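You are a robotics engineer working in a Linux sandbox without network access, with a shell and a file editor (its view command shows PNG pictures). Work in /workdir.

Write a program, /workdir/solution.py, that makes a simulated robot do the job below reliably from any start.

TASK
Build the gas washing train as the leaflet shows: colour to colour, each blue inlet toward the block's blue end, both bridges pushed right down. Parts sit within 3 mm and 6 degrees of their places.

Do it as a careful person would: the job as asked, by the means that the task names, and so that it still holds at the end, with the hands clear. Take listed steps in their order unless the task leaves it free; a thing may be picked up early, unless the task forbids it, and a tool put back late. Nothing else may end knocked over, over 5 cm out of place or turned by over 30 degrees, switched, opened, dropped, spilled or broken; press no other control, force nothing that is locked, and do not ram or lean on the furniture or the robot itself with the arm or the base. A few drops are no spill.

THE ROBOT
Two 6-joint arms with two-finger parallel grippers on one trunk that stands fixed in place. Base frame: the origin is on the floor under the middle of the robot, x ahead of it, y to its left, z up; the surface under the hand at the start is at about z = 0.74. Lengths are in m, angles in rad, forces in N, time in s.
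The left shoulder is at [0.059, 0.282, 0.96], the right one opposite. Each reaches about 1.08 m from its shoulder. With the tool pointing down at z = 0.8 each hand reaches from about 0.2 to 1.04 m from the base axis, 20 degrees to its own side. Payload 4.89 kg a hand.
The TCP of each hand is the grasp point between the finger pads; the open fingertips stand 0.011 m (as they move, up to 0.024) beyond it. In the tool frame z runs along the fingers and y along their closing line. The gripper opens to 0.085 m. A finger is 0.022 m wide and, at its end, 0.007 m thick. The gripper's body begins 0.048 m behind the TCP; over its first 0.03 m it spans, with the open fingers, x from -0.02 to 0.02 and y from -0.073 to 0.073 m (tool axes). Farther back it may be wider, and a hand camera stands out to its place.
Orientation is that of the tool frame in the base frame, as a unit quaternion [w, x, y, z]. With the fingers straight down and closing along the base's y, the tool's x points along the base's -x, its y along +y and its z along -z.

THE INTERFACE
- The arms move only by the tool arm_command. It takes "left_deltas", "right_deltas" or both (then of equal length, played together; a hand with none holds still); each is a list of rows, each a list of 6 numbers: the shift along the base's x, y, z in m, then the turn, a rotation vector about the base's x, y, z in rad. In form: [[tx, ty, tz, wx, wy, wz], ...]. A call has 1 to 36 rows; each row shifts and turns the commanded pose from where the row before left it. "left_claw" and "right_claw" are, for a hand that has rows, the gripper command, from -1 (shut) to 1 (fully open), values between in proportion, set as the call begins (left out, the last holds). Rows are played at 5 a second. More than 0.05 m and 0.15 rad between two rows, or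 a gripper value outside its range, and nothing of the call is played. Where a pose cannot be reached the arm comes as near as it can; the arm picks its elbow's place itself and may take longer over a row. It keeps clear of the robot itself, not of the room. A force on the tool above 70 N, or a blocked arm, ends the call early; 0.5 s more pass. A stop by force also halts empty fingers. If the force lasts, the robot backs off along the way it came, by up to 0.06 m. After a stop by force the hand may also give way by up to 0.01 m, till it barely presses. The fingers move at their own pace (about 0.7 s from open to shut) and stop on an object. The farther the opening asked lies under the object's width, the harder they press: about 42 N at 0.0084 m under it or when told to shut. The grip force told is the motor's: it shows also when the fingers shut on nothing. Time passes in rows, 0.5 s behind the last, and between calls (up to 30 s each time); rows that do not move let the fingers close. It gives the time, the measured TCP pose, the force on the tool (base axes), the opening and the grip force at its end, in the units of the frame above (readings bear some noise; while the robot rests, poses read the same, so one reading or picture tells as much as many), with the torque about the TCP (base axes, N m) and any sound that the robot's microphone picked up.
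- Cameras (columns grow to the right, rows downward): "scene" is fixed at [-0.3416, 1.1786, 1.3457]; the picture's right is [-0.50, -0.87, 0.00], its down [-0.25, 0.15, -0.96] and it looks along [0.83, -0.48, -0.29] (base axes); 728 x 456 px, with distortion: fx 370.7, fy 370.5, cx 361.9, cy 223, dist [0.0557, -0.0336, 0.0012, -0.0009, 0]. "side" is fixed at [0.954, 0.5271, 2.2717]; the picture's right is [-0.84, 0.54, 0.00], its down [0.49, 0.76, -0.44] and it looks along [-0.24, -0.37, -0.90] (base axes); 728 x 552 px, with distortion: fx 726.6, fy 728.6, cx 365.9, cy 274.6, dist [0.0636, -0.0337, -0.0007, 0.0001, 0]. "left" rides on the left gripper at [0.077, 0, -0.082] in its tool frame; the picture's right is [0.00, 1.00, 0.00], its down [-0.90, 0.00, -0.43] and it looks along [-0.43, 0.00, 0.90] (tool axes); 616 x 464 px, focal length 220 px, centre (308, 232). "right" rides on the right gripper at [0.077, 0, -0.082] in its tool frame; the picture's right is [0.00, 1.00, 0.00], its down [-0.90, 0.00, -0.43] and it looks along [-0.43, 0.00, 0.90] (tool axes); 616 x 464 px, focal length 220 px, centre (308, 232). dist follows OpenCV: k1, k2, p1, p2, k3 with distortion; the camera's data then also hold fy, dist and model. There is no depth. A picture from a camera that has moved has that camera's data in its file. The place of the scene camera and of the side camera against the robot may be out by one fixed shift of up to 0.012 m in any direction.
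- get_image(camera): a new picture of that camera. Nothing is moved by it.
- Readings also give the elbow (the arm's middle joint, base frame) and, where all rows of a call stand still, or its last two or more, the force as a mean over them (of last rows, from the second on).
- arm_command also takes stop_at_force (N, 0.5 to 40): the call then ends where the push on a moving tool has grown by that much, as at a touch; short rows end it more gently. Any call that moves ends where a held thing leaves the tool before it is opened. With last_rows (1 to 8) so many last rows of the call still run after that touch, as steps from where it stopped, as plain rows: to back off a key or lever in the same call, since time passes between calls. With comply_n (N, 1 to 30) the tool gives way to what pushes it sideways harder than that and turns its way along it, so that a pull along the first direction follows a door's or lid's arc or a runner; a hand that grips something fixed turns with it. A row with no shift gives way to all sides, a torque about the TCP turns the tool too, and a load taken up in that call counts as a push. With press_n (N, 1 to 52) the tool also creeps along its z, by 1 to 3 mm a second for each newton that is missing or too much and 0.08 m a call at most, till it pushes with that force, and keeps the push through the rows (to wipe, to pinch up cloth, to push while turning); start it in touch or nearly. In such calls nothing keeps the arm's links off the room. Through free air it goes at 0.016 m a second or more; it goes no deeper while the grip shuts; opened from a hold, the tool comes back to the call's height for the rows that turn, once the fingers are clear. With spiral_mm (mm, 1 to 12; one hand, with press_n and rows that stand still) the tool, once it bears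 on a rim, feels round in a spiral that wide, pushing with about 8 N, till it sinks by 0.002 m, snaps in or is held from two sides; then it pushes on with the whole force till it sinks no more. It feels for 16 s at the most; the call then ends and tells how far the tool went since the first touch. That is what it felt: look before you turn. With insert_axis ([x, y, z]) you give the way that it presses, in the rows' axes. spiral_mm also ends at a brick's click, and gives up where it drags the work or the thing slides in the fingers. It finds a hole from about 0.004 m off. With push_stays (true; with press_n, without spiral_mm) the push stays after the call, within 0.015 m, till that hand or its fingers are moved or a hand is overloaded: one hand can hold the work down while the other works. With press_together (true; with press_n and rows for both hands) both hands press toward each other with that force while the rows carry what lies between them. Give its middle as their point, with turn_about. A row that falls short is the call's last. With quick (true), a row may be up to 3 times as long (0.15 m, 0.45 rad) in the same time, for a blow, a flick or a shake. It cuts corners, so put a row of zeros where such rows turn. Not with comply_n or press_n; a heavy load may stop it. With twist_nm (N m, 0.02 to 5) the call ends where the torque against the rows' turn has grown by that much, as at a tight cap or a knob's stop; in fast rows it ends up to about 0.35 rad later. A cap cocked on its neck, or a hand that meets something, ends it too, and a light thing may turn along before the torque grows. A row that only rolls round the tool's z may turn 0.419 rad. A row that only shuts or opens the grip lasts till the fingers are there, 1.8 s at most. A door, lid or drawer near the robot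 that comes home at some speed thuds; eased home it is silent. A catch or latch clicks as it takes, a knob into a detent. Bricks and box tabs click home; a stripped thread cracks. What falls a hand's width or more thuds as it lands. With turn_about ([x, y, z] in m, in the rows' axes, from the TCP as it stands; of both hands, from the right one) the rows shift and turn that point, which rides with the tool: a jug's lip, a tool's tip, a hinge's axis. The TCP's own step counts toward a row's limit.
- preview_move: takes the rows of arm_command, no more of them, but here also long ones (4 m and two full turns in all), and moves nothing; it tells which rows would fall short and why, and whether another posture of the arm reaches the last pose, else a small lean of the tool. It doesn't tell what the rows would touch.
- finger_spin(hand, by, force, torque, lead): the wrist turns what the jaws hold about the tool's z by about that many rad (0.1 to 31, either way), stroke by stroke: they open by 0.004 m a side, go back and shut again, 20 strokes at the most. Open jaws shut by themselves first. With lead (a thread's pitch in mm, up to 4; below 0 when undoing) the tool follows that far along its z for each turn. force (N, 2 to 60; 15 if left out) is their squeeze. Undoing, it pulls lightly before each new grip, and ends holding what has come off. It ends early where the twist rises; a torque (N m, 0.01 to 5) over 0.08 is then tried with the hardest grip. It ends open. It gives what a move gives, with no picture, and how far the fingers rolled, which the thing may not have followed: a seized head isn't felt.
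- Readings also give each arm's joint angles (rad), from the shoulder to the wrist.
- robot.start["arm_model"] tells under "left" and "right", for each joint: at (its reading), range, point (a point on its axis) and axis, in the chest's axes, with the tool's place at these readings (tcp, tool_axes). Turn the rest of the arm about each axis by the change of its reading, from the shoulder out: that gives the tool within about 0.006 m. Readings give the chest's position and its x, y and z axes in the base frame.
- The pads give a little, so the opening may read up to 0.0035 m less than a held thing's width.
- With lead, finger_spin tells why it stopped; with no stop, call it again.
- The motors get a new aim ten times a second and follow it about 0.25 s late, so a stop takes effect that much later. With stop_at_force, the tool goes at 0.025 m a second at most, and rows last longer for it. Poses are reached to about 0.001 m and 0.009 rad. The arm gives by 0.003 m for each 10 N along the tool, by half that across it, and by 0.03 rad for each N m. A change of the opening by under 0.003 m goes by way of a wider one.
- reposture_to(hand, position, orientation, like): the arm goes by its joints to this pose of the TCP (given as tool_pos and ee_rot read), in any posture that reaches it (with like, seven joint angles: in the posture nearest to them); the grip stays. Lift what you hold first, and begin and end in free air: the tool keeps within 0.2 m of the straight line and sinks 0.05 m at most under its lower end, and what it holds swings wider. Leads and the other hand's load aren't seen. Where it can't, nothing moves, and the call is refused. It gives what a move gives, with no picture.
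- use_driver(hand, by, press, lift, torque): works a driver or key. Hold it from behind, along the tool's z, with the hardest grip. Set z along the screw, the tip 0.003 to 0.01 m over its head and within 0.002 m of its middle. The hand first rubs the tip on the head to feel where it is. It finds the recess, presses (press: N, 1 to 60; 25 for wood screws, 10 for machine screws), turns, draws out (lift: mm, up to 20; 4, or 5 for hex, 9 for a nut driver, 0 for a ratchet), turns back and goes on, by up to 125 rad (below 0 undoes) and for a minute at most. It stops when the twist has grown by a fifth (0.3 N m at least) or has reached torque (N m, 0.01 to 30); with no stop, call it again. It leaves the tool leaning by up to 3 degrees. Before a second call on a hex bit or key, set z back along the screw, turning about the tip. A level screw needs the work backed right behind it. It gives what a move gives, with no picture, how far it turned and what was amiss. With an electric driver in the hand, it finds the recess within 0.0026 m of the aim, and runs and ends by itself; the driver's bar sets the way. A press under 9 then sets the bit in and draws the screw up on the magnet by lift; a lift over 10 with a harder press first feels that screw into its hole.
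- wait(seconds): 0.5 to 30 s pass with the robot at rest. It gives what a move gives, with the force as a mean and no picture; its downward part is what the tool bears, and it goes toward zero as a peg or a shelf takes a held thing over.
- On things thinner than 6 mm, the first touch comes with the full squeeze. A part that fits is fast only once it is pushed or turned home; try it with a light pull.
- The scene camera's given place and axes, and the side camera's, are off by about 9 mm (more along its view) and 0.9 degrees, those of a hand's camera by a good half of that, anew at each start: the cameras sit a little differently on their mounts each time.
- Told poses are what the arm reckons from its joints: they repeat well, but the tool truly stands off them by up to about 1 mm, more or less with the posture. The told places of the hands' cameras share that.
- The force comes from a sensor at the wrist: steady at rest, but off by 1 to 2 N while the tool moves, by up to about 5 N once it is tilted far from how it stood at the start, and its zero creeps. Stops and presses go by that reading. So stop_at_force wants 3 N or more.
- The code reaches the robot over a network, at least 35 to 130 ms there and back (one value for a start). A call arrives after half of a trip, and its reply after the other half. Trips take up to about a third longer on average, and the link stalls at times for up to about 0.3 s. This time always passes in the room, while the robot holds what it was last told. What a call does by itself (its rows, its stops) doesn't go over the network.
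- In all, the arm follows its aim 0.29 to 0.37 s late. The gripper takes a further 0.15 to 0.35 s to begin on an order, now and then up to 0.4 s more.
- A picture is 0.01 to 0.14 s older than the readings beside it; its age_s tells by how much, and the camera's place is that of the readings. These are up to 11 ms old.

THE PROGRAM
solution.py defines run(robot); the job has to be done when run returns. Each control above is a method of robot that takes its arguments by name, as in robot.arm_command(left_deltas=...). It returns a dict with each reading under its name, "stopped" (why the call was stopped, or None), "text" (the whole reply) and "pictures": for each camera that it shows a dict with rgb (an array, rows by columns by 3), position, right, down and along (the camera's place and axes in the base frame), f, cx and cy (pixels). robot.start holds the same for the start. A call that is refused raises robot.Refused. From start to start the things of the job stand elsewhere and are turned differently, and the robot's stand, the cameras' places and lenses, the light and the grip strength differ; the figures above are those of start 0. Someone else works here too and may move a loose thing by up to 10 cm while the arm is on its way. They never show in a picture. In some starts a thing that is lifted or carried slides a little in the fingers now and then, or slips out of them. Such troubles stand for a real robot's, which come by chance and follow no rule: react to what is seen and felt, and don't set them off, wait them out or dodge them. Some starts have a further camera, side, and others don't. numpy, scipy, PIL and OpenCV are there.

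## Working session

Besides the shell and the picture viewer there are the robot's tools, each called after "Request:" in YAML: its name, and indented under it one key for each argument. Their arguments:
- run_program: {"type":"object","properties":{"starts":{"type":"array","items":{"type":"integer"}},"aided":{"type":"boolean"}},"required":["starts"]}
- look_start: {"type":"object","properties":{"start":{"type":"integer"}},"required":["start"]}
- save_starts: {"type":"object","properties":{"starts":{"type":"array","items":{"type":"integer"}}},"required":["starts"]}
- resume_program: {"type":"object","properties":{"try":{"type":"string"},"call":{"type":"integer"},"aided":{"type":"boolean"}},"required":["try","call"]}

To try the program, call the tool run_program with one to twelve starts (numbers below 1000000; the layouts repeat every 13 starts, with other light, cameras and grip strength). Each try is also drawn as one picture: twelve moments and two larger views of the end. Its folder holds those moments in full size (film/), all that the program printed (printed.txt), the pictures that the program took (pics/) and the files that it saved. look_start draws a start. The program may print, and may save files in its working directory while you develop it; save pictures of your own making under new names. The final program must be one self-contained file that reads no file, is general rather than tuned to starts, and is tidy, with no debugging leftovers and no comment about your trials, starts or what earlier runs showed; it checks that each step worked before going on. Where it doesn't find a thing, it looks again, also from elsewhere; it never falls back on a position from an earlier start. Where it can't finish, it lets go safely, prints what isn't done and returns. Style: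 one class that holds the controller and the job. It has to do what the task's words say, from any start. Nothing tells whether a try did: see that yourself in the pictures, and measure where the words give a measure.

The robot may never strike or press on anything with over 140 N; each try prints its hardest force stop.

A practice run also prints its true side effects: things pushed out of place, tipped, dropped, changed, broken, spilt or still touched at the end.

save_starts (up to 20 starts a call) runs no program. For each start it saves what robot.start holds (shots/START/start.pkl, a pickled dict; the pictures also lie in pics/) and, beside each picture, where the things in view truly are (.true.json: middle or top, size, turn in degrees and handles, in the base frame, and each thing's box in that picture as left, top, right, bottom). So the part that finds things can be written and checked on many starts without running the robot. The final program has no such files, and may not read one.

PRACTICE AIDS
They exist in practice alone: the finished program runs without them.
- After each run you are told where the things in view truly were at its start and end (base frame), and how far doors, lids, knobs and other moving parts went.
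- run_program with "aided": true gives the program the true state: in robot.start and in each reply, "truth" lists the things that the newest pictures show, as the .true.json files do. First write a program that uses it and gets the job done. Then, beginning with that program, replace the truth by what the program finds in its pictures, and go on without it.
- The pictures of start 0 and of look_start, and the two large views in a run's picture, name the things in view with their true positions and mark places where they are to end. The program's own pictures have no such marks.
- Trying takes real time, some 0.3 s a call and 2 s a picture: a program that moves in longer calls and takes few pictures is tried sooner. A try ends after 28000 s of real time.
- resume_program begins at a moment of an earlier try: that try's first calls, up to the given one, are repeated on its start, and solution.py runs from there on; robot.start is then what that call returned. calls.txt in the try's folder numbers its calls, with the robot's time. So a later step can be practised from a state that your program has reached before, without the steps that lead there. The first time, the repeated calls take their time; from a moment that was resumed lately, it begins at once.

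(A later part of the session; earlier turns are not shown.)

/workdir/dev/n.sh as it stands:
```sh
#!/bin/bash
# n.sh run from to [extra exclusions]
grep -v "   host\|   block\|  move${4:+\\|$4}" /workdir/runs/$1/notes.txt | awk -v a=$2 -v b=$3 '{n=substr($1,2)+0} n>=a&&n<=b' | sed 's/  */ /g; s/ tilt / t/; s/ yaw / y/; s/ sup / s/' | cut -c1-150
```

```bash
cd /workdir; sed -n 450,870p dev/main.py
```

```text
            shifts = np.vstack([np.linspace(a, b, int(np.linalg.norm(b - a) / 0.005) + 2)[1:]
                                for a, b in zip([0 * Z] + way, way)])
            gaps = piece_gaps(placed(np.array([shift(step) @ part.pose for step in shifts]), part.skin), obstacles)
            allowed = np.where(held & (resting < -2.5 * MM), -1, np.minimum(resting - 1.5 * MM, 1.5 * MM))
            clear = np.flatnonzero((gaps.min(0) > 0.012) & (shifts[:, 2] > 0.03))
            end = clear[0] + 1 if len(clear) else len(shifts)
            scraping = np.max(allowed[:, None] - gaps[:, :end], initial=0)
            found.append(Record(shifts=shifts[:end], cost=0.3 * len(way) + scraping / (2 * MM)))
        return sorted(found, key=lambda way: way.cost)[:4]

    def stroke_costs(self, hand, poses, width, opening, shifts, obstacles):
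        """What it costs to reach these gripping poses with open fingers and to move from them with shut ones."""
        costs = np.where(lean_of(poses) < MOST_LEAN, lean_of(poses) ** 2, np.inf)
        gaps = np.ones(len(poses))
        stations = [(poses @ shift(-Z * back), opening) for back in (0, BACK_OFF, 0.02, 0.045)]
        stations += [(shift(step) @ poses, width) for step in [0 * Z] + list(shifts[::-max(len(shifts) // 4, 1)])]
        for station, gape in stations:
            live = np.flatnonzero(np.isfinite(costs) & (gaps > 1 * MM))
            costs[live[~self.free(station[live], hand)]] = np.inf
            live = live[np.isfinite(costs[live])]
            gaps[live] = np.minimum(gaps[live], self.gaps(station[live], obstacles, gape, hand))
        return costs + tightness(gaps)

    def picks(self, part, hand, handles, exits):
        """The grips by which a hand can take a part where it is, the best first."""
        obstacles, picks = obstacles_of(self.known(part)), []
        for grip in handles:
            poses, best = part.pose @ grip.poses, {}
            for way, (spare, extra) in itertools.product(exits, ((0.016, 0), (0.008, 0.4))):
                open_ = np.array([index for index in range(len(poses))
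                                  if index not in best or best[index].cost > grip.costs[index] + way.cost + extra + 1.2], int)
                costs = self.stroke_costs(hand, poses[open_], grip.width, grip.width + spare, way.shifts, obstacles)
                for index, cost in zip(open_, costs + grip.costs[open_] + way.cost + extra):
                    if cost < (best[index].cost if index in best else np.inf):
                        best[index] = Record(part=part, hand=hand, cost=cost, width=grip.width, exit=way.shifts,
                                             opening=grip.width + spare, grip=invert(grip.poses[index]),
                                             basis=grip.frames[index], fits=grip.fits[index])
            picks += best.values()
        for pick in picks:
            pick.cost += sum(1.5 for tried in part.failed if np.abs(tried - pick.grip)[:3, :3].max() < 0.35)
        return sorted(picks, key=lambda pick: pick.cost)

    def pairings(self, picks, goals, goal_costs, entry):
        """Yields (pick, goal) for which the part can also be put down, the cheapest first."""
        if not picks or not len(goals):
            return
        part, hand = picks[0].part, picks[0].hand
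        skip = [bottle.solids[1] for bottle in self.bottles if part.kind == "head" and bottle.colour == part.colour]
        obstacles = obstacles_of(self.known(part), skip)
        poses = (goals[None] @ invert(np.array([pick.grip for pick in picks]))[:, None]).reshape(-1, 4, 4)
        base = (np.array([pick.cost for pick in picks])[:, None] + goal_costs).ravel()
        widths = np.repeat([pick.width for pick in picks], len(goals))
        order = np.argsort(base + lean_of(poses) ** 2)
        order = order[lean_of(poses[order]) < MOST_LEAN]
        shifts = np.linspace(0, entry, 5)[1:, None] * Z
        for first in range(0, min(len(order), 6000), 500):
            batch = order[first:first + 500]
            costs = base[batch]
            for width in np.unique(widths[batch]):
                same = widths[batch] == width
                costs[same] += self.stroke_costs(hand, poses[batch[same]], width, width + 0.01, shifts, obstacles)
            for index in np.argsort(costs)[:min(np.isfinite(costs).sum(), 25)]:
                pick, goal = divmod(batch[index], len(goals))
                yield Record(**{**vars(picks[pick]), "cost": costs[index], "goal": goals[goal], "entry": entry, "turn": None})

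    def connected(self, plan):
        """Whether the arm has a free way from lifting the part to above its goal."""
        start = shift(plan.exit[-1]) @ plan.part.pose @ invert(plan.grip)
        goal = shift(Z * plan.entry) @ plan.goal @ invert(plan.grip)
        return self.route(start, goal, plan.width, plan, plan.hand) is not None

    def plan_fitting(self, part, picks):
        """A plan that takes the part to its place; a head may go in turned, to be set right afterwards."""
        yaws = np.arange(0, 2 * np.pi, np.pi if part.kind == "bridge" else np.pi / 12)
        goals = np.array([self.seat(part) @ upright((0, 0, 0), yaw) for yaw in yaws])
        costs = (part.kind == "head") * (yaws > 0) * (0.8 - 0.1 * np.cos(yaws))
        plans = self.pairings([pick for pick in picks if pick.fits][:80], goals, costs, part.entries[0])
        plan = next((plan for plan in itertools.islice(plans, 40) if self.connected(plan)), None)
        if plan:
            plan.turn = yaw_of(invert(self.seat(part)) @ plan.goal)
        return plan

    def resting_places(self, part):
        """Poses on the table, among the things known to stand on it, in which a part can be left."""
        corners = np.array(self.table_points)[:, :2]
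        sides = ConvexHull(corners).equations
        spots = np.array(list(itertools.product(*(np.arange(low, high, 0.035) for low, high in
                                                  zip(corners.min(0), corners.max(0))))))
        spots = spots[(spots @ sides[:, :2].T + sides[:, 2]).max(1) < -0.04]
        rotation = np.eye(3)
        if part.kind == "head":
            axis = part.pose[:3, 2]
            level = unit(axis * (1, 1, 0)) + Z * (0.0 if part.colour == "red" else 0.14)
            rotation = Rotation.align_vectors([unit(level)], [axis])[0].as_matrix() @ part.pose[:3, :3]
        rest = frame(rotation, -rotation @ part.anchor * (1, 1, 0) - Z * (part.skin[:, :3] @ rotation[2]).min())
        poses = np.array([upright((x, y, self.table), yaw) @ rest for x, y in spots for yaw in np.arange(12) * np.pi / 6])
        poses = poses.reshape(-1, 4, 4)
        gaps = clearance(placed(poses, part.skin[::4]), obstacles_of(self.known(part)), far=0.07)
        return poses[gaps > 0.025], 2 * ramp(gaps[gaps > 0.025], 0.07, 0.025)

    def plan_setting_down(self, part, picks, onward):
        """A plan that moves a part to a free spot; with onward, one from where it can be fitted."""
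        poses, costs = self.resting_places(part)
        costs = costs + self.chance.uniform(0, 0.5, len(costs))
        chosen = np.argsort(costs)[:150]
        start, plans, seen = part.pose, [], []
        for plan in itertools.islice(self.pairings(picks[:40], poses[chosen], costs[chosen], 0.04), 120):
            if any(np.array_equal(plan.goal, goal) for goal in seen) or not (self.held or self.connected(plan)):
                continue
            seen.append(plan.goal)
            if not onward:
                return plan
            part.pose = plan.goal
            after = self.plan_fitting(part, self.picks(part, self.hand, part.handles[:1], self.exits(part)[:1]))
            part.pose = start
            if after:
                plan.cost += after.cost
                plans.append(plan)
            if len(plans) > 4 or len(seen) > 30:
                break
        return min(plans, key=lambda plan: plan.cost, default=None)

    def plan(self, part):
        """The next transfer that brings a part nearer to its place; it has a .turn if it ends there."""
        hands, exits = (self.hand, HANDS[self.hand == "left"]), self.exits(part)
        for hand in hands:
            for handles, bearable in ((part.handles[:1], 3.6), (part.handles, 4.5)):
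                picks = self.picks(part, hand, handles, exits)
                direct = self.plan_fitting(part, picks)
                if direct and direct.cost < bearable:
                    return direct
            detour = self.plan_setting_down(part, picks, True)
            if direct and (not detour or direct.cost < detour.cost):
                return direct
            if detour:
                return detour
        blockers = [other for other in self.loose if other.pose is not None and not self.entered(other)
                    and np.linalg.norm(other.pose[:3, 3] - part.pose[:3, 3]) < 0.15]
        blockers.sort(key=lambda other: np.linalg.norm(other.pose[:3, 3] - part.pose[:3, 3]))
        for other, hand in itertools.product(blockers, hands):
            plan = self.plan_setting_down(other, self.picks(other, hand, other.handles, self.exits(other)), False)
            if plan:
                return plan
        raise RuntimeError(f"the {part.name} cannot be gripped")

    # Handling

    def slide(self, step, stride, force):
        """Shifts the tool in rows of this length; tells whether it got there without meeting that force."""
        return self.follow(straight(np.eye(4), shift(step), stride), stop_at_force=force)

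    def set_fingers(self, width):
        self.follow(self.tool()[None], width)

    def grip_holds(self):
        """Whether the fingers hold the part by the piece that was planned."""
        return -3.5 * MM < self.width() - self.held.width < 2.5 * MM

    def grasp(self, plan):
        part = plan.part
        self.travel(part.pose @ invert(plan.grip) @ shift(-Z * BACK_OFF), plan.opening)
        view = self.picture()
        trial = moved(part, part.pose, (0.5 * MM, 0.5 * MM, 0.3 * MM, 0.002, 0.002, 0.002))
        refine([trial], [view], self.known(part), (3, 2, 1.5))
        self.note("hover", trial, step_between(part.pose, trial.pose) * 1000)
        if trial.support < 0.3 and trial.samples > 10:
            raise RuntimeError(f"the {part.name} has moved")
        self.confirm([view], part.pose[:3, 3], part)
        part.pose = trial.pose
        grip = part.pose @ invert(plan.grip)
        above = grip @ shift(-Z * (BACK_OFF - 0.01))
        part.failed.append(plan.grip)
        if not self.follow(np.vstack([straight(view.tool, above, 0.005), straight(above, grip, 0.005)[1:]]),
                           stop_at_force=6):
            raise RuntimeError(f"the fingers met something at the {part.name}")
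        self.held, plan.lifted = plan, False
        self.set_fingers(0)
        if not self.grip_holds():
            raise RuntimeError(f"the fingers missed the {part.name}")

    def lift(self):
        plan, start = self.held, self.tool()
        if not self.follow(np.array([shift(step) for step in [0 * Z] + list(plan.exit)]), stop_at_force=12):
            self.slide((start - self.tool())[:3, 3], 2 * MM, 5)
            raise RuntimeError(f"the {plan.part.name} did not come free")
        plan.exit, plan.lifted = [0 * Z], True
        self.gauge()

    def gauge(self):
        """Measures in one picture how the part sits in the fingers."""
        plan, view = self.held, self.picture()
        part, others = plan.part, self.known(plan.part)
        firm = moved(part, part.pose, (0.3 * MM, 0.3 * MM, 0.2 * MM, 0.004, 0.004, 0.02))
        firm.basis = plan.basis
        firm.solids = [Record(**{**vars(body), "tone": "any"}) if body.tone == "white" else body for body in part.solids]
        trials = []
        refine([firm], [view], others, (3, 2, 1.5))
        for pivot, slide in itertools.product((0, -0.15, 0.15), (0, -4 * MM, 4 * MM)):
            guess = part.pose @ plan.basis @ twist(np.r_[0, 0, slide, 0, pivot, 0]) @ invert(plan.basis)
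            trials.append(moved(firm, guess, (3 * MM, 0.3 * MM, 3 * MM, 0.02, 0.1, 0.1)))
            refine(trials[-1:], [view], others, (8, 5, 3, 2, 1.5))
            if max(firm.support, trials[-1].support) > 0.75:
                break
        slipped = max(trials, key=lambda trial: trial.support)
        best = slipped if slipped.support > firm.support + 0.08 else firm
        self.note("gauge", best, "%.2f %.2f" % (firm.support, slipped.support), step_between(part.pose, slipped.pose) * 1000)
        if not self.grip_holds() or best.support < 0.35 and (plan.fits or best.samples > 60):
            raise RuntimeError(f"the {part.name} has slipped")
        if best.support >= 0.35:
            part.pose, plan.grip = best.pose, invert(view.tool) @ best.pose
        return view

    def hosts(self, part):
        """The parts that a part goes into or onto."""
        if part.kind == "bridge":
            return sorted(self.heads, key=lambda head: np.linalg.norm(head.pose[:2, 3] - part.pose[:2, 3]))[:2]
        return [bottle for bottle in self.bottles if part.kind == "head" and bottle.colour == part.colour]

    def goal_of(self, plan):
        """The part's place as it is known now, with the turn that the plan gives the part."""
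        seat = min(self.seats(plan.part), key=lambda seat: np.linalg.norm(seat[:3, 3] - plan.goal[:3, 3]))
        return seat @ upright((0, 0, 0), plan.turn)

    def line_up(self, plan, height, aside=0 * Z):
        """Brings the held part to stand straight above its place; returns how high it is."""
        part = plan.part
        for _ in range(4):
            view = self.gauge()
            self.align([view])
            for host in self.hosts(part):
                trial = moved(host, host.pose, (0.2 * MM, 0.2 * MM, 0, 0, 0, 0.005))
                refine([trial], [view], self.known(host), (2, 1.5))
                self.note("   host", trial, step_between(host.pose, trial.pose) * 1000)
                host.pose = trial.pose
            error = step_between(part.pose, shift(Z * height + aside) @ self.goal_of(plan))
            self.note("   error", error * 1000)
            error[np.abs(error) < (0.25 * MM, 0.25 * MM, 1 * MM, 0.01, 0.01, 9 if part.kind == "bottle" else 0.012)] = 0
            part.pose = frame(turn(error[3:]) @ part.pose[:3, :3], part.pose[:3, 3] + error[:3])
            if error.any() and not self.follow(straight(view.tool, part.pose @ invert(plan.grip), 0.004), stop_at_force=6):
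                raise RuntimeError(f"the {part.name} met something above its place")
            if np.linalg.norm(error[:2]) < part.play and abs(error[2]) < 2 * MM and np.linalg.norm(error[3:]) < 0.03:
                break
        return part.pose[2, 3] - self.goal_of(plan)[2, 3]

    def press_home(self, plan, height):
        """Lowers the held part and, once it has entered, pushes it down; tells whether it got to the bottom."""
        part, bottom = plan.part, self.tool()[2, 3] - height
        self.slide(-Z * (height + 3 * MM), 1.2 * MM, 5)
        self.note("   left", (self.tool()[2, 3] - bottom) * 1000)
        enough = 5.5 * MM if part.kind == "head" and plan.grip[2, 2] > -0.9 else 1.5 * MM
        for force in (16, 25):
            left = self.tool()[2, 3] - bottom
            if (enough < left or part.kind == "bridge" and force < 20) and left < part.overlap - 2 * MM:
                self.slide(-Z * (left + 10 * MM), 1 * MM, force)
                self.note("   left", force, (self.tool()[2, 3] - bottom) * 1000)
        part.pose = self.tool() @ plan.grip
        return self.tool()[2, 3] - bottom < 6 * MM

    def release(self):
        """Opens the fingers a little and draws them back."""
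        if self.held:
            self.set_fingers(max(self.held.width, self.width()) + 0.01)
            self.held = None
        self.slide(-self.tool()[:3, 2] * BACK_OFF, 0.005, 8)

    def fit(self, plan):
        """Carries the held part to its place and puts it in."""
        part = plan.part
        self.travel(shift(Z * plan.entry) @ plan.goal @ invert(plan.grip))
        for height, lower in zip(part.entries, part.entries[1:]):
            if not self.slide(Z * (lower - self.line_up(plan, height)), 0.004, 5):
                raise RuntimeError(f"the {part.name} met something above its place")
        for aside in [0 * Z] * 2 + list(ring(4)[[0, 2, 1, 3]] @ self.block.pose[:3, :3].T * 1.2 * MM):
            height = self.line_up(plan, part.entries[-1], aside)
            top = self.tool()[2, 3]
            if self.press_home(plan, height):
                return
            self.slide(Z * (top - self.tool()[2, 3]), 0.004, 25)
        raise RuntimeError(f"the {part.name} does not go in")

    def set_down(self, plan):
        """Carries the held part to a free spot and lowers it until it rests on the table."""
        self.travel(shift(Z * plan.entry) @ plan.goal @ invert(plan.grip))
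        self.confirm([self.picture()], plan.goal[:3, 3], plan.part)
        if self.slide(-Z * (plan.entry - 0.012), 3 * MM, 4):
            self.slide(-Z * 0.04, 1.2 * MM, 3)
        plan.part.pose = self.tool() @ plan.grip

    def deliver(self):
        """Puts the held part in its place if it is due and the grip allows it, and else on a free spot."""
        pick, part = self.held, self.held.part
        plan = (pick.due and self.plan_fitting(part, [pick]) or pick.onward and self.plan_setting_down(part, [pick], True)
                or self.plan_setting_down(part, [pick], False))
        if not plan:
            raise RuntimeError(f"there is no room to put the {part.name} down")
        self.note("DELIVER", plan.turn, plan.goal[:3, 3] * 1000, "lean", lean_of(plan.goal @ invert(plan.grip)))
        self.held, plan.tries = plan, pick.tries + 1
        if plan.turn is None:
            self.set_down(plan)
        else:
            self.fit(plan)
        part.failed, part.adjusted = [], 0
        self.release()
        self.inspect(part)

    def adjust(self, part):
        """Grips a part that is in its place from above, and turns and pushes it right."""
        arm, obstacles = self.arms[self.hand], obstacles_of(self.known(part))
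        lift, seat = shift(Z * 1.5 * MM * (part.kind != "bridge")), self.seat(part)
        own_turn = yaw_of(invert(seat) @ part.pose)
        own_turn = {"bottle": own_turn, "head": 0, "bridge": np.pi * round(own_turn / np.pi)}[part.kind]
        goal, plans = seat @ upright((0, 0, 0), own_turn), []
        for pick in self.picks(part, self.hand, part.handles[:1], [Record(shifts=[lift[:3, 3]], cost=0)])[:40]:
            joints = joints_for(arm, lift @ np.array([part.pose, goal]) @ invert(pick.grip))
            if pick.grip[2, 2] < -0.99 and np.isfinite(joints).all():
                poses = sweep(arm, *joints, 0.02)
                if self.free(poses).all() and self.gaps(poses, obstacles, pick.width + 0.01).min() > 1 * MM:
                    plans.append(Record(**vars(pick), goal=goal, turn=own_turn, total=pick.cost + 0.02 * len(poses)))
        part.adjusted += 1
        if not plans:
            raise RuntimeError(f"the {part.name} cannot be set right")
        plan = min(plans, key=lambda plan: plan.total)
        self.note("ADJUST", part)
        self.grasp(plan)
        self.slide(lift[:3, 3], 1 * MM, 25)
        self.follow(sweep(arm, *joints_for(arm, lift @ np.array([part.pose, goal]) @ invert(plan.grip)), 0.025))
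        self.press_home(plan, self.line_up(plan, lift[2, 3]))
        self.release()
        self.inspect(part)

    def fetch(self, part):
        """Picks up the part, or else a thing that is in its way."""
        if part.pose is None:
            raise RuntimeError(f"the {part.name} is not to be seen")
        self.inspect(part)
        plan = self.plan(part)
        self.note("PLAN", plan.part, plan.hand, plan.turn, plan.cost, "lean", lean_of(plan.part.pose @ invert(plan.grip)),
                  lean_of(plan.goal @ invert(plan.grip)))
        if plan.hand != self.hand or plan.part is not part:
            self.use(plan.hand)
            self.inspect(plan.part)
        plan.due, plan.onward, plan.tries = plan.turn is not None, plan.part is part, 0
        self.grasp(plan)
        self.lift()

    def retreat(self):
        """Gets clear after a step has failed; a part that has been lifted stays in the fingers if it can."""
        plan = self.held
        if plan and plan.lifted:
            self.set_fingers(0)
        if plan and plan.lifted and self.width() > 1.5 * MM:
            self.slide(Z * np.clip(self.table + 0.26 - self.tool()[2, 3], 1 * MM, 0.15), 0.005, 25)
            plan.due &= self.grip_holds() and plan.tries < 3
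        elif plan or self.tool()[2, 3] < self.table + 0.2:
            self.release()

    def review(self):
        """Measures the whole train once more."""
        views = self.close_ups(self.heads[1], 3)
        self.align(views)
        for part in self.loose:
            self.measure(part, views)
            self.note("RESULT", part.name, self.entered(part) and self.errors(part) * 1000)

    def unfinished(self):
        return [part for part in self.loose if self.holds(part) or part.doubted or not self.in_place(part)]

    def build(self):
        """Works through the leaflet's steps, each time from what is seen; returns when all is in place."""
        lost, setbacks = True, 0
        for _ in range(80):
            try:
                if lost:
                    self.retreat()
                    self.survey()
                    lost = False
                elif self.held:
                    self.deliver()
                elif not self.unfinished():
                    self.review()
                    if not self.unfinished():
                        break
                elif self.entered(part := self.unfinished()[0]) and part.adjusted < 3:
                    self.adjust(part)
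                else:
                    self.fetch(part)
            except (RuntimeError, self.robot.Refused) as setback:
                print(f"Looking again: {setback}.")
                self.note("SETBACK", setback)
                lost, setbacks = True, setbacks + 1
                if setbacks > PATIENCE:
                    break

    def let_go(self):
        """Leaves a part that is still held on a free spot or, failing that, on whatever lies under it."""
        try:
            if self.held and self.held.lifted and self.width() > 1.5 * MM:
                self.held.due = self.held.onward = False
                self.deliver()
        except (RuntimeError, self.robot.Refused):
            if self.held:
                self.slide(-Z * (self.tool()[2, 3] - self.table), 3 * MM, 3)
        if self.held or self.tool()[2, 3] < self.table + 0.2:
            self.release()

    def work(self):
        """Does the job, leaves the hands clear and tells what is not done."""
        self.build()
        try:
            self.let_go()
            self.park()
        except (RuntimeError, self.robot.Refused) as setback:
            print(f"The arm stays where it is: {setback}.")
        names = [part.name for part in self.unfinished()]
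        print(f"Not done: {', '.join(names)} not in place." if names else "The gas washing train is built.")


def run(robot):
    GasTrain(robot).work()
```

```bash
cd /workdir; ls runs/011_start12; dev/n.sh 011_start12 255 999 | cut -c1-140 | head -90
```

```text
calls.txt
film
film.png
log.pkl
notes.txt
pics
printed.txt
solution.py
[257 p98 t560] standing <rack [ 543.8 -356.7 739.7] y-89.9 t0.0 s1.00/1253>
[257 p98 t560] standing <leaflet [ 680.7 -664. 740.1] y-120.7 t0.0 s0.88/394>
[257 p98 t560] found <bridge [ 584. -400.1 758.2] y-0.1 t0.6 s0.98/181>
[257 p98 t560] DELIVER -7.026e-18 [ 390.1 -464.8 893.4] lean 0.1787
[259 p99 t572] gauge <bridge [ 390.7 -464.2 914.3] y-84.3 t0.3 s0.93/58> 0.93 0.93 [ 0.2 0.6 0.8 12.4 -1.4 -1.1]
[259 p99 t572] error [-0.7 -0.9 -0.9 3.8 -2.4 1.3]
[261 p100 t573] gauge <bridge [ 389.8 -465.4 914.2] y-84.4 t0.2 s0.93/55> 0.93 0.94 [ 0.1 0.6 0.8 14.9 -0.9 0.7]
[261 p100 t573] error [-0.1 0.4 -0.8 2.9 -0.5 2.9]
[263 p100 t579] left 1.79
[264 p100 t582] left 16 0.09042
[270 p102 t598] measure <bridge [ 388.9 -465.7 894.1] y-84.9 t5.9 s0.59/146>
[270 p102 t598] found <bridge none>
[270 p102 t598] SETBACK the bridge is not where it was
[278 p106 t617] standing <block [ 393.2 -501.7 739.9] y-85.2 t0.0 s0.97/687>
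[278 p106 t617] standing <rack [ 543.6 -356.7 739.6] y-89.9 t0.0 s0.99/927>
[286 p110 t633] standing <rack [ 543.9 -357. 739.7] y-89.9 t0.0 s0.98/1935>
[286 p110 t633] standing <leaflet [ 680.7 -663.8 740.1] y-120.7 t0.0 s0.90/461>
[286 p110 t633] found <bridge [ 583.9 -400.3 758.5] y0.2 t0.5 s0.97/260>
[286 p110 t633] found <bridge [ 390.2 -465.3 893.6] y-84.7 t0.5 s0.84/381>
[290 p112 t651] measure <bridge [ 583.8 -400.9 759.4] y-0.0 t2.2 s0.85/117>
[290 p112 t651] PLAN <bridge [ 583.8 -400.9 759.4] y-0.0 t2.2 s0.00/0> right -2.05e-18 0.3022 lean 0.03839 0
[292 p113 t655] hover <bridge [ 584. -401. 759.4] y-0.0 t2.2 s0.83/58> [ 0.2 -0.1 0. -0. 0. 0.1]
[296 p114 t664] gauge <bridge [ 583.8 -401.5 793.2] y0.3 t1.2 s0.92/51> 0.92 0.92 [ -0.6 -1.3 0.2 -29.2 29.9 5.8]
[296 p114 t664] DELIVER -2.05e-18 [ 396.5 -540.1 893.5] lean 0.02426
[298 p115 t670] gauge <bridge [ 396.2 -539.3 913.7] y-87.4 t0.4 s0.91/53> 0.91 0.91 [ 0.2 0.8 0.7 8. -4.7 1.2]
[298 p115 t670] error [-0.4 -0.9 -0.2 -6. -2.8 1.6]
[300 p116 t671] gauge <bridge [ 395.7 -540.4 913.7] y-87.4 t0.5 s0.94/54> 0.94 0.91 [-0.1 0.5 0.6 9.6 0.7 3.4]
[300 p116 t671] error [ 0.1 0.4 -0.2 -6.3 -5.1 1.2]
[302 p116 t677] left 1.022
[303 p116 t679] left 16 0.02188
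[309 p118 t694] measure <bridge [ 396.2 -539.5 893.9] y-88.2 t3.1 s0.72/148>
[309 p118 t694] ADJUST <bridge [ 396.2 -539.5 893.9] y-88.2 t3.1 s0.00/0>
[311 p119 t698] hover <bridge [ 395.9 -539.8 893.9] y-88.2 t3.1 s1.00/58> [-0.2 -0.3 0. 0. 0. 0. ]
[316 p120 t706] gauge <bridge [ 396.4 -539.5 894.4] y-87.2 t1.4 s0.92/53> 0.92 0.96 [-1.3 0.2 0.3 13.3 32.6 5. ]
[316 p120 t706] error [ -0.7 -0.6 -0.9 3.8 -25. -2. ]
[318 p121 t708] gauge <bridge [ 395.4 -540.5 894.5] y-87.1 t0.2 s0.89/54> 0.89 0.94 [-0.2 0.1 0. 15.3 4.3 1.8]
[318 p121 t708] error [ 0.3 0.2 -1. 1.9 -3.5 0.5]
[320 p121 t711] left 0.9915
[321 p121 t713] left 16 -0.3085
[327 p123 t728] measure <bridge [ 396.4 -540.4 893.7] y-87.5 t3.0 s0.85/148>
[334 p126 t746] measure <red bottle [ 386.6 -427.1 749.1] y-0.0 t0.0 s0.88/96>
[334 p126 t746] RESULT red bottle [1.2 0. 0. 0. ]
[334 p126 t746] measure <yellow bottle [ 393.8 -502.1 748.4] y0.0 t0.0 s0.77/96>
[334 p126 t746] RESULT yellow bottle [0.8 0.6 0. 0. ]
[334 p126 t746] measure <green bottle [ 399.4 -576.8 749.5] y-0.0 t0.0 s0.81/88>
[334 p126 t746] RESULT green bottle [0.5 0.5 0. 0. ]
[334 p126 t746] measure <red head [ 386.5 -427.6 855. ] y-80.8 t2.9 s0.72/224>
[334 p126 t746] RESULT red head [ 1.8 0.3 50.5 76.2]
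[334 p126 t746] measure <yellow head [ 393.7 -502.3 854.9] y-76.7 t3.8 s0.71/168>
[334 p126 t746] RESULT yellow head [ 0.9 0.2 66.2 146.3]
[334 p126 t746] measure <green head [ 399.7 -578.2 854.8] y-82.1 t0.8 s0.81/237>
[334 p126 t746] RESULT green head [ 0.9 0. 13.2 52.6]
[334 p126 t746] measure <bridge [ 395.7 -540.7 893.6] y-87.1 t3.4 s0.83/159>
[334 p126 t746] RESULT bridge [ 3.6 0.3 58.5 142.8]
[334 p126 t746] measure <bridge [ 389.8 -465. 893.6] y-85.0 t1.0 s0.76/164>
[334 p126 t746] RESULT bridge [ 2.7 0.2 18.3 54.6]
[334 p126 t746] SETBACK the red head cannot be set right
[342 p130 t761] standing <block [ 393.2 -501.6 739.9] y-85.2 t0.0 s0.97/690>
[342 p130 t761] standing <rack [ 543.7 -356.4 739.5] y-89.9 t0.0 s1.00/934>
[350 p134 t778] standing <rack [ 543.8 -356.9 739.6] y-90.0 t0.0 s0.99/1943>
[350 p134 t778] standing <leaflet [ 680.7 -663.8 740.1] y-120.7 t0.0 s0.91/461>
[350 p134 t778] SETBACK the red head cannot be set right
```

```bash
cd /workdir; grep -n "SETBACK\|PLAN\|ADJUST\|DELIVER" runs/011_start0/notes.txt | cut -c1-170; nproc; free -g | head -2
```

```text
15:[22 p12 t59] PLAN <red bottle [ 841.3 -289.6  739.9] yaw 0.0 tilt 0.0 sup 0.00/0> right -2.88 0.4697 lean 0 1.49e-08
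19:[28 p14 t72] DELIVER 0.7854 [547.5 -66.  749. ] lean 0.000186
31:[40 p18 t95] PLAN <yellow bottle [452.9 -92.5 740. ] yaw -0.0 tilt 0.0 sup 0.00/0> right 2.094 0.4697 lean 0 0
35:[46 p20 t111] DELIVER 2.88 [ 600.1 -122.   749.1] lean 0.0006693
44:[56 p23 t136] PLAN <green bottle [ 570.9 -223.1  740. ] yaw -0.0 tilt 0.0 sup 0.00/0> right -2.88 0.4697 lean 0 0
48:[63 p25 t156] DELIVER -0.5236 [ 652.3 -174.9  749.1] lean 0.02402
60:[77 p30 t191] PLAN <red head [663.1 130.5 770.9] yaw 59.4 tilt 89.8 sup 0.00/0> right 1.571 5.288 lean 0.006089 1.571
64:[83 p32 t208] DELIVER None [725.2 -51.9 756.7] lean 0.01086
68:[97 p37 t243] PLAN <red head [730.8 -51.1 758.3] yaw -149.8 tilt 90.3 sup 0.00/0> right 1.571 3.332 lean 0.282 1.309
72:[104 p39 t263] DELIVER 1.571 [546.6 -65.3 854.8] lean 1.301
91:[118 p43 t293] SETBACK the arm did not arrive
101:[143 p55 t357] ADJUST <red head [546.5 -66.4 855.1] yaw 44.1 tilt 0.2 sup 0.00/0>
113:[162 p61 t399] PLAN <yellow head [442.  -32.4 757.7] yaw 68.7 tilt 78.0 sup 0.00/0> right 1.571 2.542 lean 0.2287 1.134
117:[168 p63 t413] DELIVER 1.571 [ 600.8 -120.8  854.7] lean 1.142
142:[187 p70 t455] ADJUST <yellow head [ 601.3 -120.   856.1] yaw 44.5 tilt 0.2 sup 0.00/0>
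158:[208 p77 t500] PLAN <green head [619.5 218.  758.3] yaw -10.2 tilt 81.2 sup 0.00/0> right None 4.977 lean 0.1615 0.148
162:[214 p79 t518] DELIVER None [758.2 -87.6 756.7] lean 0.1466
166:[228 p84 t550] PLAN <green head [758.3 -86.9 757.7] yaw 57.0 tilt 79.7 sup 0.00/0> right 1.309 2.18 lean 0.6056 0.7854
170:[234 p86 t566] DELIVER 1.309 [ 654.4 -175.3  854.8] lean 0.81
187:[249 p91 t603] ADJUST <green head [ 654.3 -173.9  855.7] yaw 28.3 tilt 0.5 sup 0.00/0>
203:[270 p98 t647] PLAN <bridge [604.7  87.5 754.7] yaw 40.4 tilt 0.4 sup 0.00/0> right -2.039e-17 3.221 lean 0.7047 0.6981
207:[276 p100 t663] DELIVER -2.039e-17 [574.6 -93.4 894.8] lean 0.7188
224:[292 p106 t705] SETBACK the bridge cannot be gripped
231:[313 p116 t760] SETBACK the bridge cannot be gripped
239:[342 p130 t829] SETBACK the bridge cannot be gripped
246:[363 p140 t883] SETBACK the bridge cannot be gripped
2
               total        used        free      shared  buff/cache   available
Mem:               3           0           3           0           0           3
```

View /workdir/runs/011_start0/film.png

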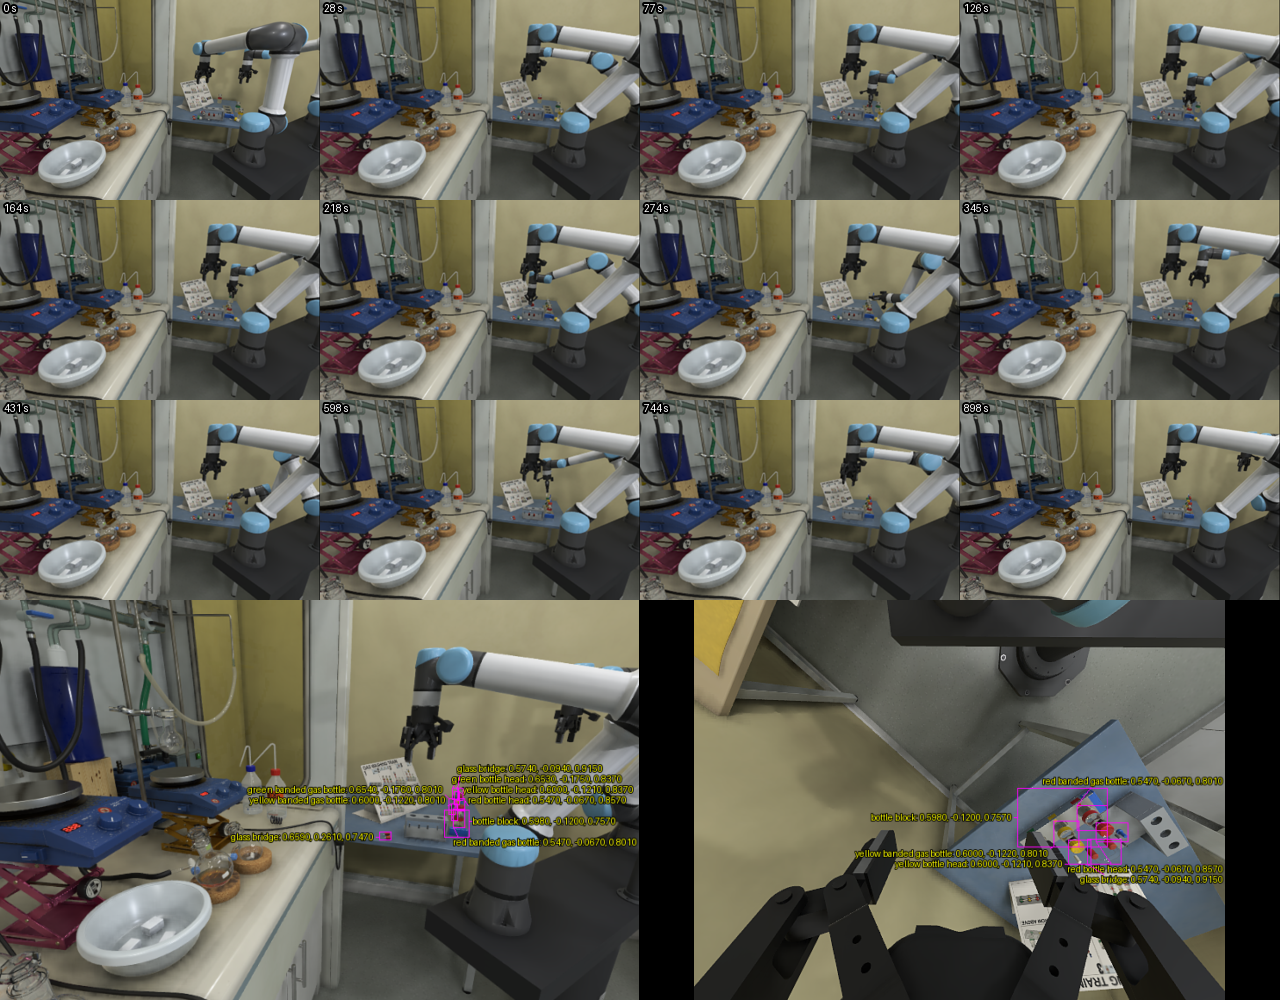

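```bash
cd /workdir; sed -n 72,118p runs/011_start0/notes.txt | sed 's/  */ /g' | cut -c1-170; sed -n 203,232p runs/011_start0/notes.txt | sed 's/  */ /g'| cut -c1-170
```

```text
[104 p39 t263] DELIVER 1.571 [546.6 -65.3 854.8] lean 1.301
[106 p40 t272] gauge <red head [546.4 -64.6 914.1] yaw 41.5 tilt 3.2 sup 0.84/184> 0.60 0.84 [ -1.3 0.3 0.1 13.3 50.2 -45.7]
[106 p40 t272] block <block [ 600.5 -119.3 740.1] yaw -45.7 tilt 0.0 sup 0.76/87>
[106 p40 t272] host <red bottle [547.5 -65. 749.7] yaw 0.2 tilt 0.0 sup 0.41/51> [-0. -0. 0. 0. 0. -0.]
[106 p40 t272] error [ 1. -0.3 -0.3 -18.1 -52.3 50.4]
[108 p41 t274] gauge <red head [547.6 -64.8 914.8] yaw 44.3 tilt 0.2 sup 0.86/184> 0.86 0.86 [ 0. -0. 0. -0.8 -1. 2.6]
[108 p41 t274] block <block [ 600.6 -119.6 740.1] yaw -45.7 tilt 0.0 sup 0.80/82>
[108 p41 t274] host <red bottle [547.7 -65.4 749.8] yaw 0.2 tilt 0.0 sup 0.38/34> [ 0. -0. 0. 0. 0. -0.]
[108 p41 t274] error [-0.1 -0.4 -0.9 -1.2 4. 0.6]
[111 p42 t278] gauge <red head [547. -65.5 882.1] yaw 44.2 tilt 0.2 sup 0.83/183> 0.83 0.84 [-0.1 0. -0.1 0.9 2.6 -2.8]
[111 p42 t278] block <block [ 601.8 -120.7 740.2] yaw -45.8 tilt 0.0 sup 0.79/109>
[111 p42 t278] host <red bottle [548.9 -66.4 749.8] yaw 0.1 tilt 0.0 sup 0.23/52> [-0. -0. -0. 0. -0. -0.]
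[111 p42 t278] error [ 1.8 -0.7 0.8 -1.6 4. -0.3]
[113 p43 t279] gauge <red head [549.2 -65.6 882.3] yaw 44.2 tilt 0.2 sup 0.83/186> 0.83 0.82 [ 0. -0. -0. 0.6 1.7 -2.9]
[113 p43 t279] block <block [ 602.1 -120.8 740.3] yaw -45.8 tilt 0.0 sup 0.76/117>
[113 p43 t279] host <red bottle [549.2 -66.5 749.9] yaw 0.1 tilt 0.0 sup 0.21/52> [ 0. -0. 0. 0. 0. -0.]
[113 p43 t279] error [-0.1 -0.7 0.7 -1.6 3.8 0.1]
[115 p43 t286] move 27 5 [0.5303, -0.0662, 0.8689] F [-1.9, -1.4, 0.3] w 0.0336 stopped in row 26 F 
[115 p43 t286] left 1.141
[118 p43 t293] SETBACK the arm did not arrive
[127 p47 t313] standing <block [ 600.6 -120.5 740. ] yaw -45.9 tilt 0.0 sup 0.96/740>
[127 p47 t313] standing <rack [599.4 89.7 739.9] yaw -43.2 tilt 0.0 sup 0.97/909>
[135 p51 t329] standing <rack [598.5 89.7 739.8] yaw -43.2 tilt 0.0 sup 0.95/1931>
[135 p51 t329] standing <leaflet [922.3 -12.9 740. ] yaw -78.3 tilt 0.0 sup 0.81/432>
[135 p51 t329] found <yellow head none>
[135 p51 t329] found <green head [621. 217.4 756.8] yaw -1.3 tilt 81.5 sup 0.81/321>
[135 p51 t329] found <bridge [605.5 87.4 753.7] yaw 40.6 tilt 2.1 sup 0.94/166>
[135 p51 t329] found <bridge [659.1 257.9 745.9] yaw 145.4 tilt 73.9 sup 0.82/168>
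[143 p55 t357] found <yellow head [442. -32.5 756.5] yaw 68.6 tilt 78.2 sup 0.81/271>
[143 p55 t357] ADJUST <red head [546.5 -66.4 855.1] yaw 44.1 tilt 0.2 sup 0.00/0>
[145 p56 t364] hover <red head [547.7 -66.2 855.3] yaw 44.1 tilt 0.2 sup 0.81/129> [ 1.2 0.2 0.2 -0.1 0.4 -0. ]
[147 p56 t370] move 1 None [0.5468, -0.0668, 0.8816] F [0.6, -0.3, 0.5] w 0.0328 
[150 p57 t376] gauge <red head [547.8 -66.2 857.1] yaw -46.2 tilt 0.2 sup 0.71/170> 0.71 0.76 [ 0. 0.1 0. 9.3 12.4 -3.5]
[150 p57 t376] block <block [ 601.2 -121.4 740. ] yaw -45.8 tilt 0.0 sup 0.95/109>
[150 p57 t376] host <red bottle [548.3 -67. 749.6] yaw 0.1 tilt 0.0 sup 0.96/28> [-0. 0. -0. -0. -0. 0.]
[150 p57 t376] error [ 0.4 -0.6 -0.8 -3.1 -2. 6.8]
[152 p57 t380] move 6 5 [0.5473, -0.0668, 0.8815] F [1.3, -0.5, 0.3] w 0.0328 stopped in row 6 F 
[152 p57 t380] left 1.04
[158 p59 t392] block <block [ 600.8 -120.8 740. ] yaw -45.8 tilt 0.0 sup 0.98/331>
[158 p59 t392] measure <red head [547.6 -65.9 855.8] yaw -45.9 tilt 0.7 sup 0.86/237>
[162 p61 t399] measure <yellow head [442. -32.4 757.7] yaw 68.7 tilt 78.0 sup 0.84/228>
[162 p61 t399] PLAN <yellow head [442. -32.4 757.7] yaw 68.7 tilt 78.0 sup 0.00/0> right 1.571 2.542 lean 0.2287 1.134
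[164 p62 t405] hover <yellow head [442.1 -32. 757.7] yaw 68.7 tilt 78.0 sup 0.91/149> [ 0.2 0.4 0. -0.3 0. 0.3]
[166 p62 t411] move 1 None [0.4559, -0.0265, 0.7777] F [1.9, 0.6, 1.6] w 0.0328 
[168 p63 t413] gauge <yellow head [442.5 -31.4 789.2] yaw 70.6 tilt 78.5 sup 0.89/193> 0.77 0.89 [ 0.6 0.6 -2.4 2.5 9.7 -3.6]
[168 p63 t413] DELIVER 1.571 [ 600.8 -120.8 854.7] lean 1.142
[170 p64 t419] gauge <yellow head [ 601.9 -120.1 954.5] yaw 44.1 tilt 0.2 sup 0.57/192> 0.57 0.59 [ -0.1 -0. -0.1 -23.9 32.6 -1.8]
[270 p98 t647] PLAN <bridge [604.7 87.5 754.7] yaw 40.4 tilt 0.4 sup 0.00/0> right -2.039e-17 3.221 lean 0.7047 0.6981
[272 p99 t654] hover <bridge [605.1 87.3 754.6] yaw 40.4 tilt 0.4 sup 1.00/64> [ 0.5 -0.1 -0.1 -0. 0.1 0.1]
[274 p99 t660] move 1 None [0.613, 0.0772, 0.8093] F [5.1, 2.0, 1.8] w 0.0092 
[276 p100 t663] gauge <bridge [630.8 87.6 784.3] yaw 38.9 tilt 0.5 sup 0.83/64> 0.50 0.83 [ -0.6 0.1 -1.6 -18.2 -10.3 -24.6]
[276 p100 t663] DELIVER -2.039e-17 [574.6 -93.4 894.8] lean 0.7188
[278 p101 t669] gauge <bridge [574.7 -91.6 915.8] yaw -45.9 tilt 0.3 sup 0.79/63> 0.79 0.77 [ 0.1 0. -0.4 0.1 9.7 -0.4]
[278 p101 t669] block <block [ 600.7 -120.4 740.2] yaw -45.7 tilt 0.0 sup 0.99/186>
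[278 p101 t669] host <red head [547.4 -65.9 856. ] yaw -45.8 tilt 0.7 sup 0.57/133> [-0. -0.2 -0. 0. -0. 0.2]
[278 p101 t669] host <yellow head [ 600.4 -120.7 856.8] yaw -45.8 tilt 0.5 sup 0.50/98> [-0. -0.1 -0. 0. -0. 0.1]
[278 p101 t669] error [-0.4 -2. -0.9 -0.6 -5.7 -0.1]
[280 p102 t670] gauge <bridge [574.8 -93.6 915.6] yaw -45.9 tilt 0.3 sup 0.80/64> 0.80 0.78 [ 0.3 0. -0.5 1.1 9.6 -0.8]
[280 p102 t670] block <block [ 601. -120.2 740.2] yaw -45.7 tilt 0.0 sup 0.99/182>
[280 p102 t670] host <yellow head [ 600.7 -120.5 856.8] yaw -45.8 tilt 0.5 sup 0.51/99> [-0. -0.1 -0. 0. -0. 0.1]
[280 p102 t670] host <red head [547.8 -65.9 856. ] yaw -45.7 tilt 0.7 sup 0.80/133> [ 0.1 -0.3 -0. 0. -0. 0.4]
[280 p102 t670] error [-0.2 0. -0.7 -1.8 -5.2 1.9]
[281 p102 t674] move 21 5 [0.5651, -0.104, 0.9585] F [1.1, -0.8, -2.0] w 0.0092 stopped in row 13 F 
[281 p102 t674] left 8.036
[282 p102 t679] left 16 -1.964
[288 p104 t694] block <block [ 600. -120.3 740.2] yaw -45.8 tilt 0.0 sup 0.98/332>
[288 p104 t694] measure <bridge [574.5 -93.4 894.8] yaw -46.1 tilt 0.8 sup 0.84/111>
[292 p106 t705] measure <bridge [647.1 243. 753.1] yaw 145.9 tilt 103.8 sup 0.99/97>
[292 p106 t705] SETBACK the bridge cannot be gripped
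[301 p110 t728] standing <block [ 600.5 -120.5 740.1] yaw -45.9 tilt 0.0 sup 0.97/700>
[301 p110 t728] standing <rack [599.3 89.5 739.9] yaw -43.2 tilt 0.0 sup 0.97/916>
[309 p114 t744] standing <rack [598.6 89.7 739.8] yaw -43.1 tilt 0.0 sup 0.96/1938>
[309 p114 t744] standing <leaflet [922.1 -12.9 740. ] yaw -78.3 tilt 0.0 sup 0.83/430>
[309 p114 t744] found <bridge [648.9 243.5 750.9] yaw 145.5 tilt 104.8 sup 0.93/181>
[313 p116 t760] measure <bridge [647.6 243.3 753.3] yaw 146.0 tilt 104.2 sup 1.00/98>
[313 p116 t760] SETBACK the bridge cannot be gripped
[322 p120 t782] standing <block [ 600.6 -120.3 740. ] yaw -45.8 tilt 0.0 sup 0.97/700>
```

```bash
cd /workdir; cat dev/t11.py dev/t12.py; grep -n "gauge <bridge" runs/011_start7/notes.txt | sed 's/  */ /g' | cut -c1-150 | head -30; cat dev/du.py | head -60
```

```text
import sys; sys.path.insert(0,'dev')
from mock import *
kind=sys.argv[1]
for run in sys.argv[2:]:
  for i,e,j in moments(run):
    if not j.held or j.held.part.kind!=kind: continue
    N=[]; j.note=lambda *a:N.append(a); p=j.held.part
    v=j.picture(); before=p.pose.copy()
    try: j.gauge()
    except RuntimeError as x: print(x)
    a=centre_error(p,before,e['reading']['truth']); b=centre_error(p,p.pose,e['reading']['truth'])
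    if a: print(run[4:],i,p.name[:8],'before',a[0],'t%.1f'%np.degrees(tilt_of(before)),'after',b[0],'t%.1f'%np.degrees(tilt_of(p.pose)),'true t',b[1]['tilt'],N[-1][2],'w%.1f'%(j.width()*1000))
import sys; sys.path.insert(0,'dev')
from mock import *
from du import overlay,sheet
ims=[]; size=int(sys.argv[1]); half=float(sys.argv[2]); cols=int(sys.argv[3])
for a in sys.argv[4:]:
    run,ks=a.split(':'); ks=list(map(int,ks.split(',')))
    for i,e,j in moments(run):
        if i in ks:
            v=j.picture()
            if j.held:
                p=j.held.part; c=apply(p.pose,p.anchor); P=[p]
            else: P=j.known(j.leaflet,j.rack,j.block); c=camera_pose(v)[:3,3]+camera_pose(v)[:3,2]*.2
            im=overlay(v,P,size=size,half=half,centre=c,others=[q for q in j.known() if not any(q is r for r in P)]); cv2.putText(im,run[4:]+':%d'%i,(5,20),0,.6,(0,255,255),2); ims.append(im)
sheet('v/a.png',ims,cols)
174:[213 p77 t487] gauge <bridge [ 659.3 -493.1 786.9] yaw -153.3 tilt 1.9 sup 0.62/53> 0.62 0.67 [-0.7 1.6 -1.1 35. 27. -2. ]
176:[216 p78 t498] gauge <bridge [ 418. -608.9 915.7] yaw 86.9 tilt 3.1 sup 0.79/52> 0.67 0.79 [ 1.3 -1.2 1.5 -46.5 -33.7 0.9]
181:[218 p79 t500] gauge <bridge [ 417.4 -607.2 915.5] yaw 87.2 tilt 0.5 sup 0.96/53> 0.87 0.96 [-0.1 -0.7 1.3 -8.6 -0.8 4.8]
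196:[238 p85 t547] gauge <bridge [ 524.1 -479.5 786.9] yaw 151.4 tilt 0.8 sup 0.66/56> 0.66 0.67 [ 0.4 0.9 -0.1 24.6 1.7 4.7]
198:[241 p86 t560] gauge <bridge [ 426.1 -529.4 914.3] yaw 83.4 tilt 2.0 sup 0.62/58> 0.62 0.68 [ 1.5 -0.3 1.4 31.2 -50.9 3.3]
203:[243 p87 t561] gauge <bridge [ 424.1 -531.2 915.9] yaw 83.3 tilt 0.5 sup 0.81/59> 0.70 0.81 [ 0.1 -0.5 1.5 -2. -9.8 -1.8]
208:[245 p88 t563] gauge <bridge [ 423.5 -530.5 915. ] yaw 83.3 tilt 0.7 sup 0.88/60> 0.77 0.88 [-0.1 -0.2 0.4 -5. -0.1 0.3]
213:[247 p89 t564] gauge <bridge [ 424.9 -530.6 915.2] yaw 83.3 tilt 0.2 sup 0.83/60> 0.83 0.85 [-0.1 -0.1 0.3 -6. 0.7 2.8]
220:[251 p90 t569] gauge <bridge [ 424.5 -530.8 914.1] yaw 83.3 tilt 0.1 sup 0.86/57> 0.86 0.91 [-0.1 -0.2 0.4 -6.8 -0.2 3.2]
271:[324 p123 t738] gauge <bridge [ 417.6 -607.5 895. ] yaw 83.8 tilt 1.4 sup 0.80/51> 0.65 0.80 [ -0.2 -1.2 0.7 -24.6 4.8 4.4]
276:[326 p124 t739] gauge <bridge [ 418. -606.8 895.3] yaw 83.8 tilt 0.5 sup 0.94/53> 0.94 0.96 [ 0. -0.4 0.4 -15.4 1.2 6. ]
290:[342 p128 t768] gauge <bridge [ 424.4 -532.7 896. ] yaw 85.1 tilt 4.0 sup 0.80/54> 0.31 0.80 [ 0.6 -3. 0.8 -70.1 -14.3 3.1]
295:[344 p129 t770] gauge <bridge [ 424.4 -531.1 895.4] yaw 85.1 tilt 0.2 sup 0.85/54> 0.85 0.84 [ -0.1 -0.8 0.4 -30. 3.3 3.9]
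300:[346 p130 t772] gauge <bridge [ 424.2 -532.1 895.5] yaw 84.6 tilt 2.7 sup 0.87/54> 0.58 0.87 [ -0.2 -1.7 0.8 -47.7 5.1 5.3]
305:[348 p131 t773] gauge <bridge [ 424.4 -532.3 895.6] yaw 84.9 tilt 2.2 sup 0.93/54> 0.65 0.93 [ -0.3 -1.8 0.8 -35.4 8.5 6.2]
# dev utilities
import pickle,cv2,numpy as np,sys
from core import *
from xl import R_of
np.set_printoptions(precision=4,suppress=True,linewidth=170)
def mkview(h,st,p,trim,gains=None):
    if gains is None: gains=white_gains(p['rgb'])
    image=p['rgb'].astype('f4')*gains
    C=np.c_[p['right'],p['down'],p['along']]; C=Rotation.from_matrix(C).as_matrix()
    dark=(cv2.blur(p['rgb'].max(2),(3,3))<50).astype('u1'); dark[:260]=0
    dark=cv2.morphologyEx(dark,cv2.MORPH_OPEN,np.ones((7,7),'u1'))
    op=1-cv2.dilate(dark,np.ones((25,25),'u1')); op[:4]=op[-4:]=0; op[:,:4]=op[:,-4:]=0
    return Record(hand=h,told=frame(C,p['position']),trim=trim,image=image,maps=tone_maps(image),open=op.astype('f4'),focal=p['f'],centre=np.array([p['cx']-.5,p['cy']-.5]),
      tool=frame(R_of(st[h+'_ee_rot']),st[h+'_tool_pos']),width=st[h+'_width'])
def loadviews(run,trims):
    L=pickle.load(open(f'/workdir/runs/{run}/log.pkl','rb'))
    g={}
    for h,st,r in L: g.setdefault(h,[]).append(white_gains(r['pictures'][h]['rgb']))
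    return [mkview(h,st,r['pictures'][h],trims[h],np.median(g[h],0)) for h,st,r in L]
def mkpart(solids,marks,pose,slack=None):
    return Record(solids=solids,marks=marks,pose=pose,basis=np.eye(4),slack=np.array(slack if slack is not None else [FREE]*6,float))
def overlay(view,parts,size=400,half=None,centre=None,others=()):
    G=[g for p in parts for g in outlines(p,view,[o for o in list(parts)+list(others) if o is not p])]
    if centre is None:
        px=np.vstack([g[2] for g in G]) if G else pixels_of(view,parts[0].pose[None,:3,3])
        c=(px.min(0)+px.max(0))/2; half=half or max(px.max(0)-px.min(0))/2+12
    else: c=pixels_of(view,np.array(centre))
    k=size/2/half
    M=np.array([[k,0,size/2-k*c[0]],[0,k,size/2-k*c[1]]])
    im=cv2.warpAffine(np.clip(view.image[...,::-1],0,255).astype('u1'),M,(size,size),flags=cv2.INTER_CUBIC)
    for tone,P,px,n in G:
        for q in px: cv2.circle(im,tuple(np.int32(((q-c)*k+size/2)*16)),14,(255,0,255) if tone!='red' else (0,255,0),-1,cv2.LINE_AA,4)
    return im
def sheet(path,ims,cols):
    ims=list(ims)
    while len(ims)%cols: ims.append(ims[0]*0)
    cv2.imwrite(path,np.vstack([np.hstack(ims[j:j+cols]) for j in range(0,len(ims),cols)]))
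def residuals(part,views,others=()):
    out={}
    for v in views:
        for k,(tone,P,px,n) in enumerate(outlines(part,v,list(others))):
            m,s=find_edges(v,tone,px,n,2)
            out.setdefault(tone,[]).extend(m[s>.3])
    return {t:(round(float(np.median(m)),2),round(float(np.median(np.abs(m))),2),len(m)) for t,m in out.items() if len(m)}
def shape_fit(build,params,pose,views,others=(),fixed=(),iters=6,slack=None):
    """alternate: joint GN over pose and shape parameters (mm)."""
    params=dict(params); names=[k for k in params if k not in fixed]
    for it in range(iters):
        part=build(params); part.pose=pose
        if slack is not None: part.slack=np.array(slack,float)
        reach=3 if it<2 else 1.5
        refine([part],views,others,reaches=(reach,)); pose=part.pose
        rows=[];ms=[];ws=[]
        var=[]
        for k in names:
            q=dict(params); q[k]+=0.02; p2=build(q); p2.pose=pose; var.append(p2)
        for j in range(6):
            p2=build(params); e=np.zeros(6); e[j]=2e-5 if j<3 else 4e-4; p2.pose=pose@twist(e); var.append(p2)
        from scipy.spatial import cKDTree
        for v in views:
```

```bash
cd /workdir; python3 dev/t12.py 420 75 3 011_start7:77,79,87 011_start12:100,116 011_start0:102
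```

```text
(no output)
```

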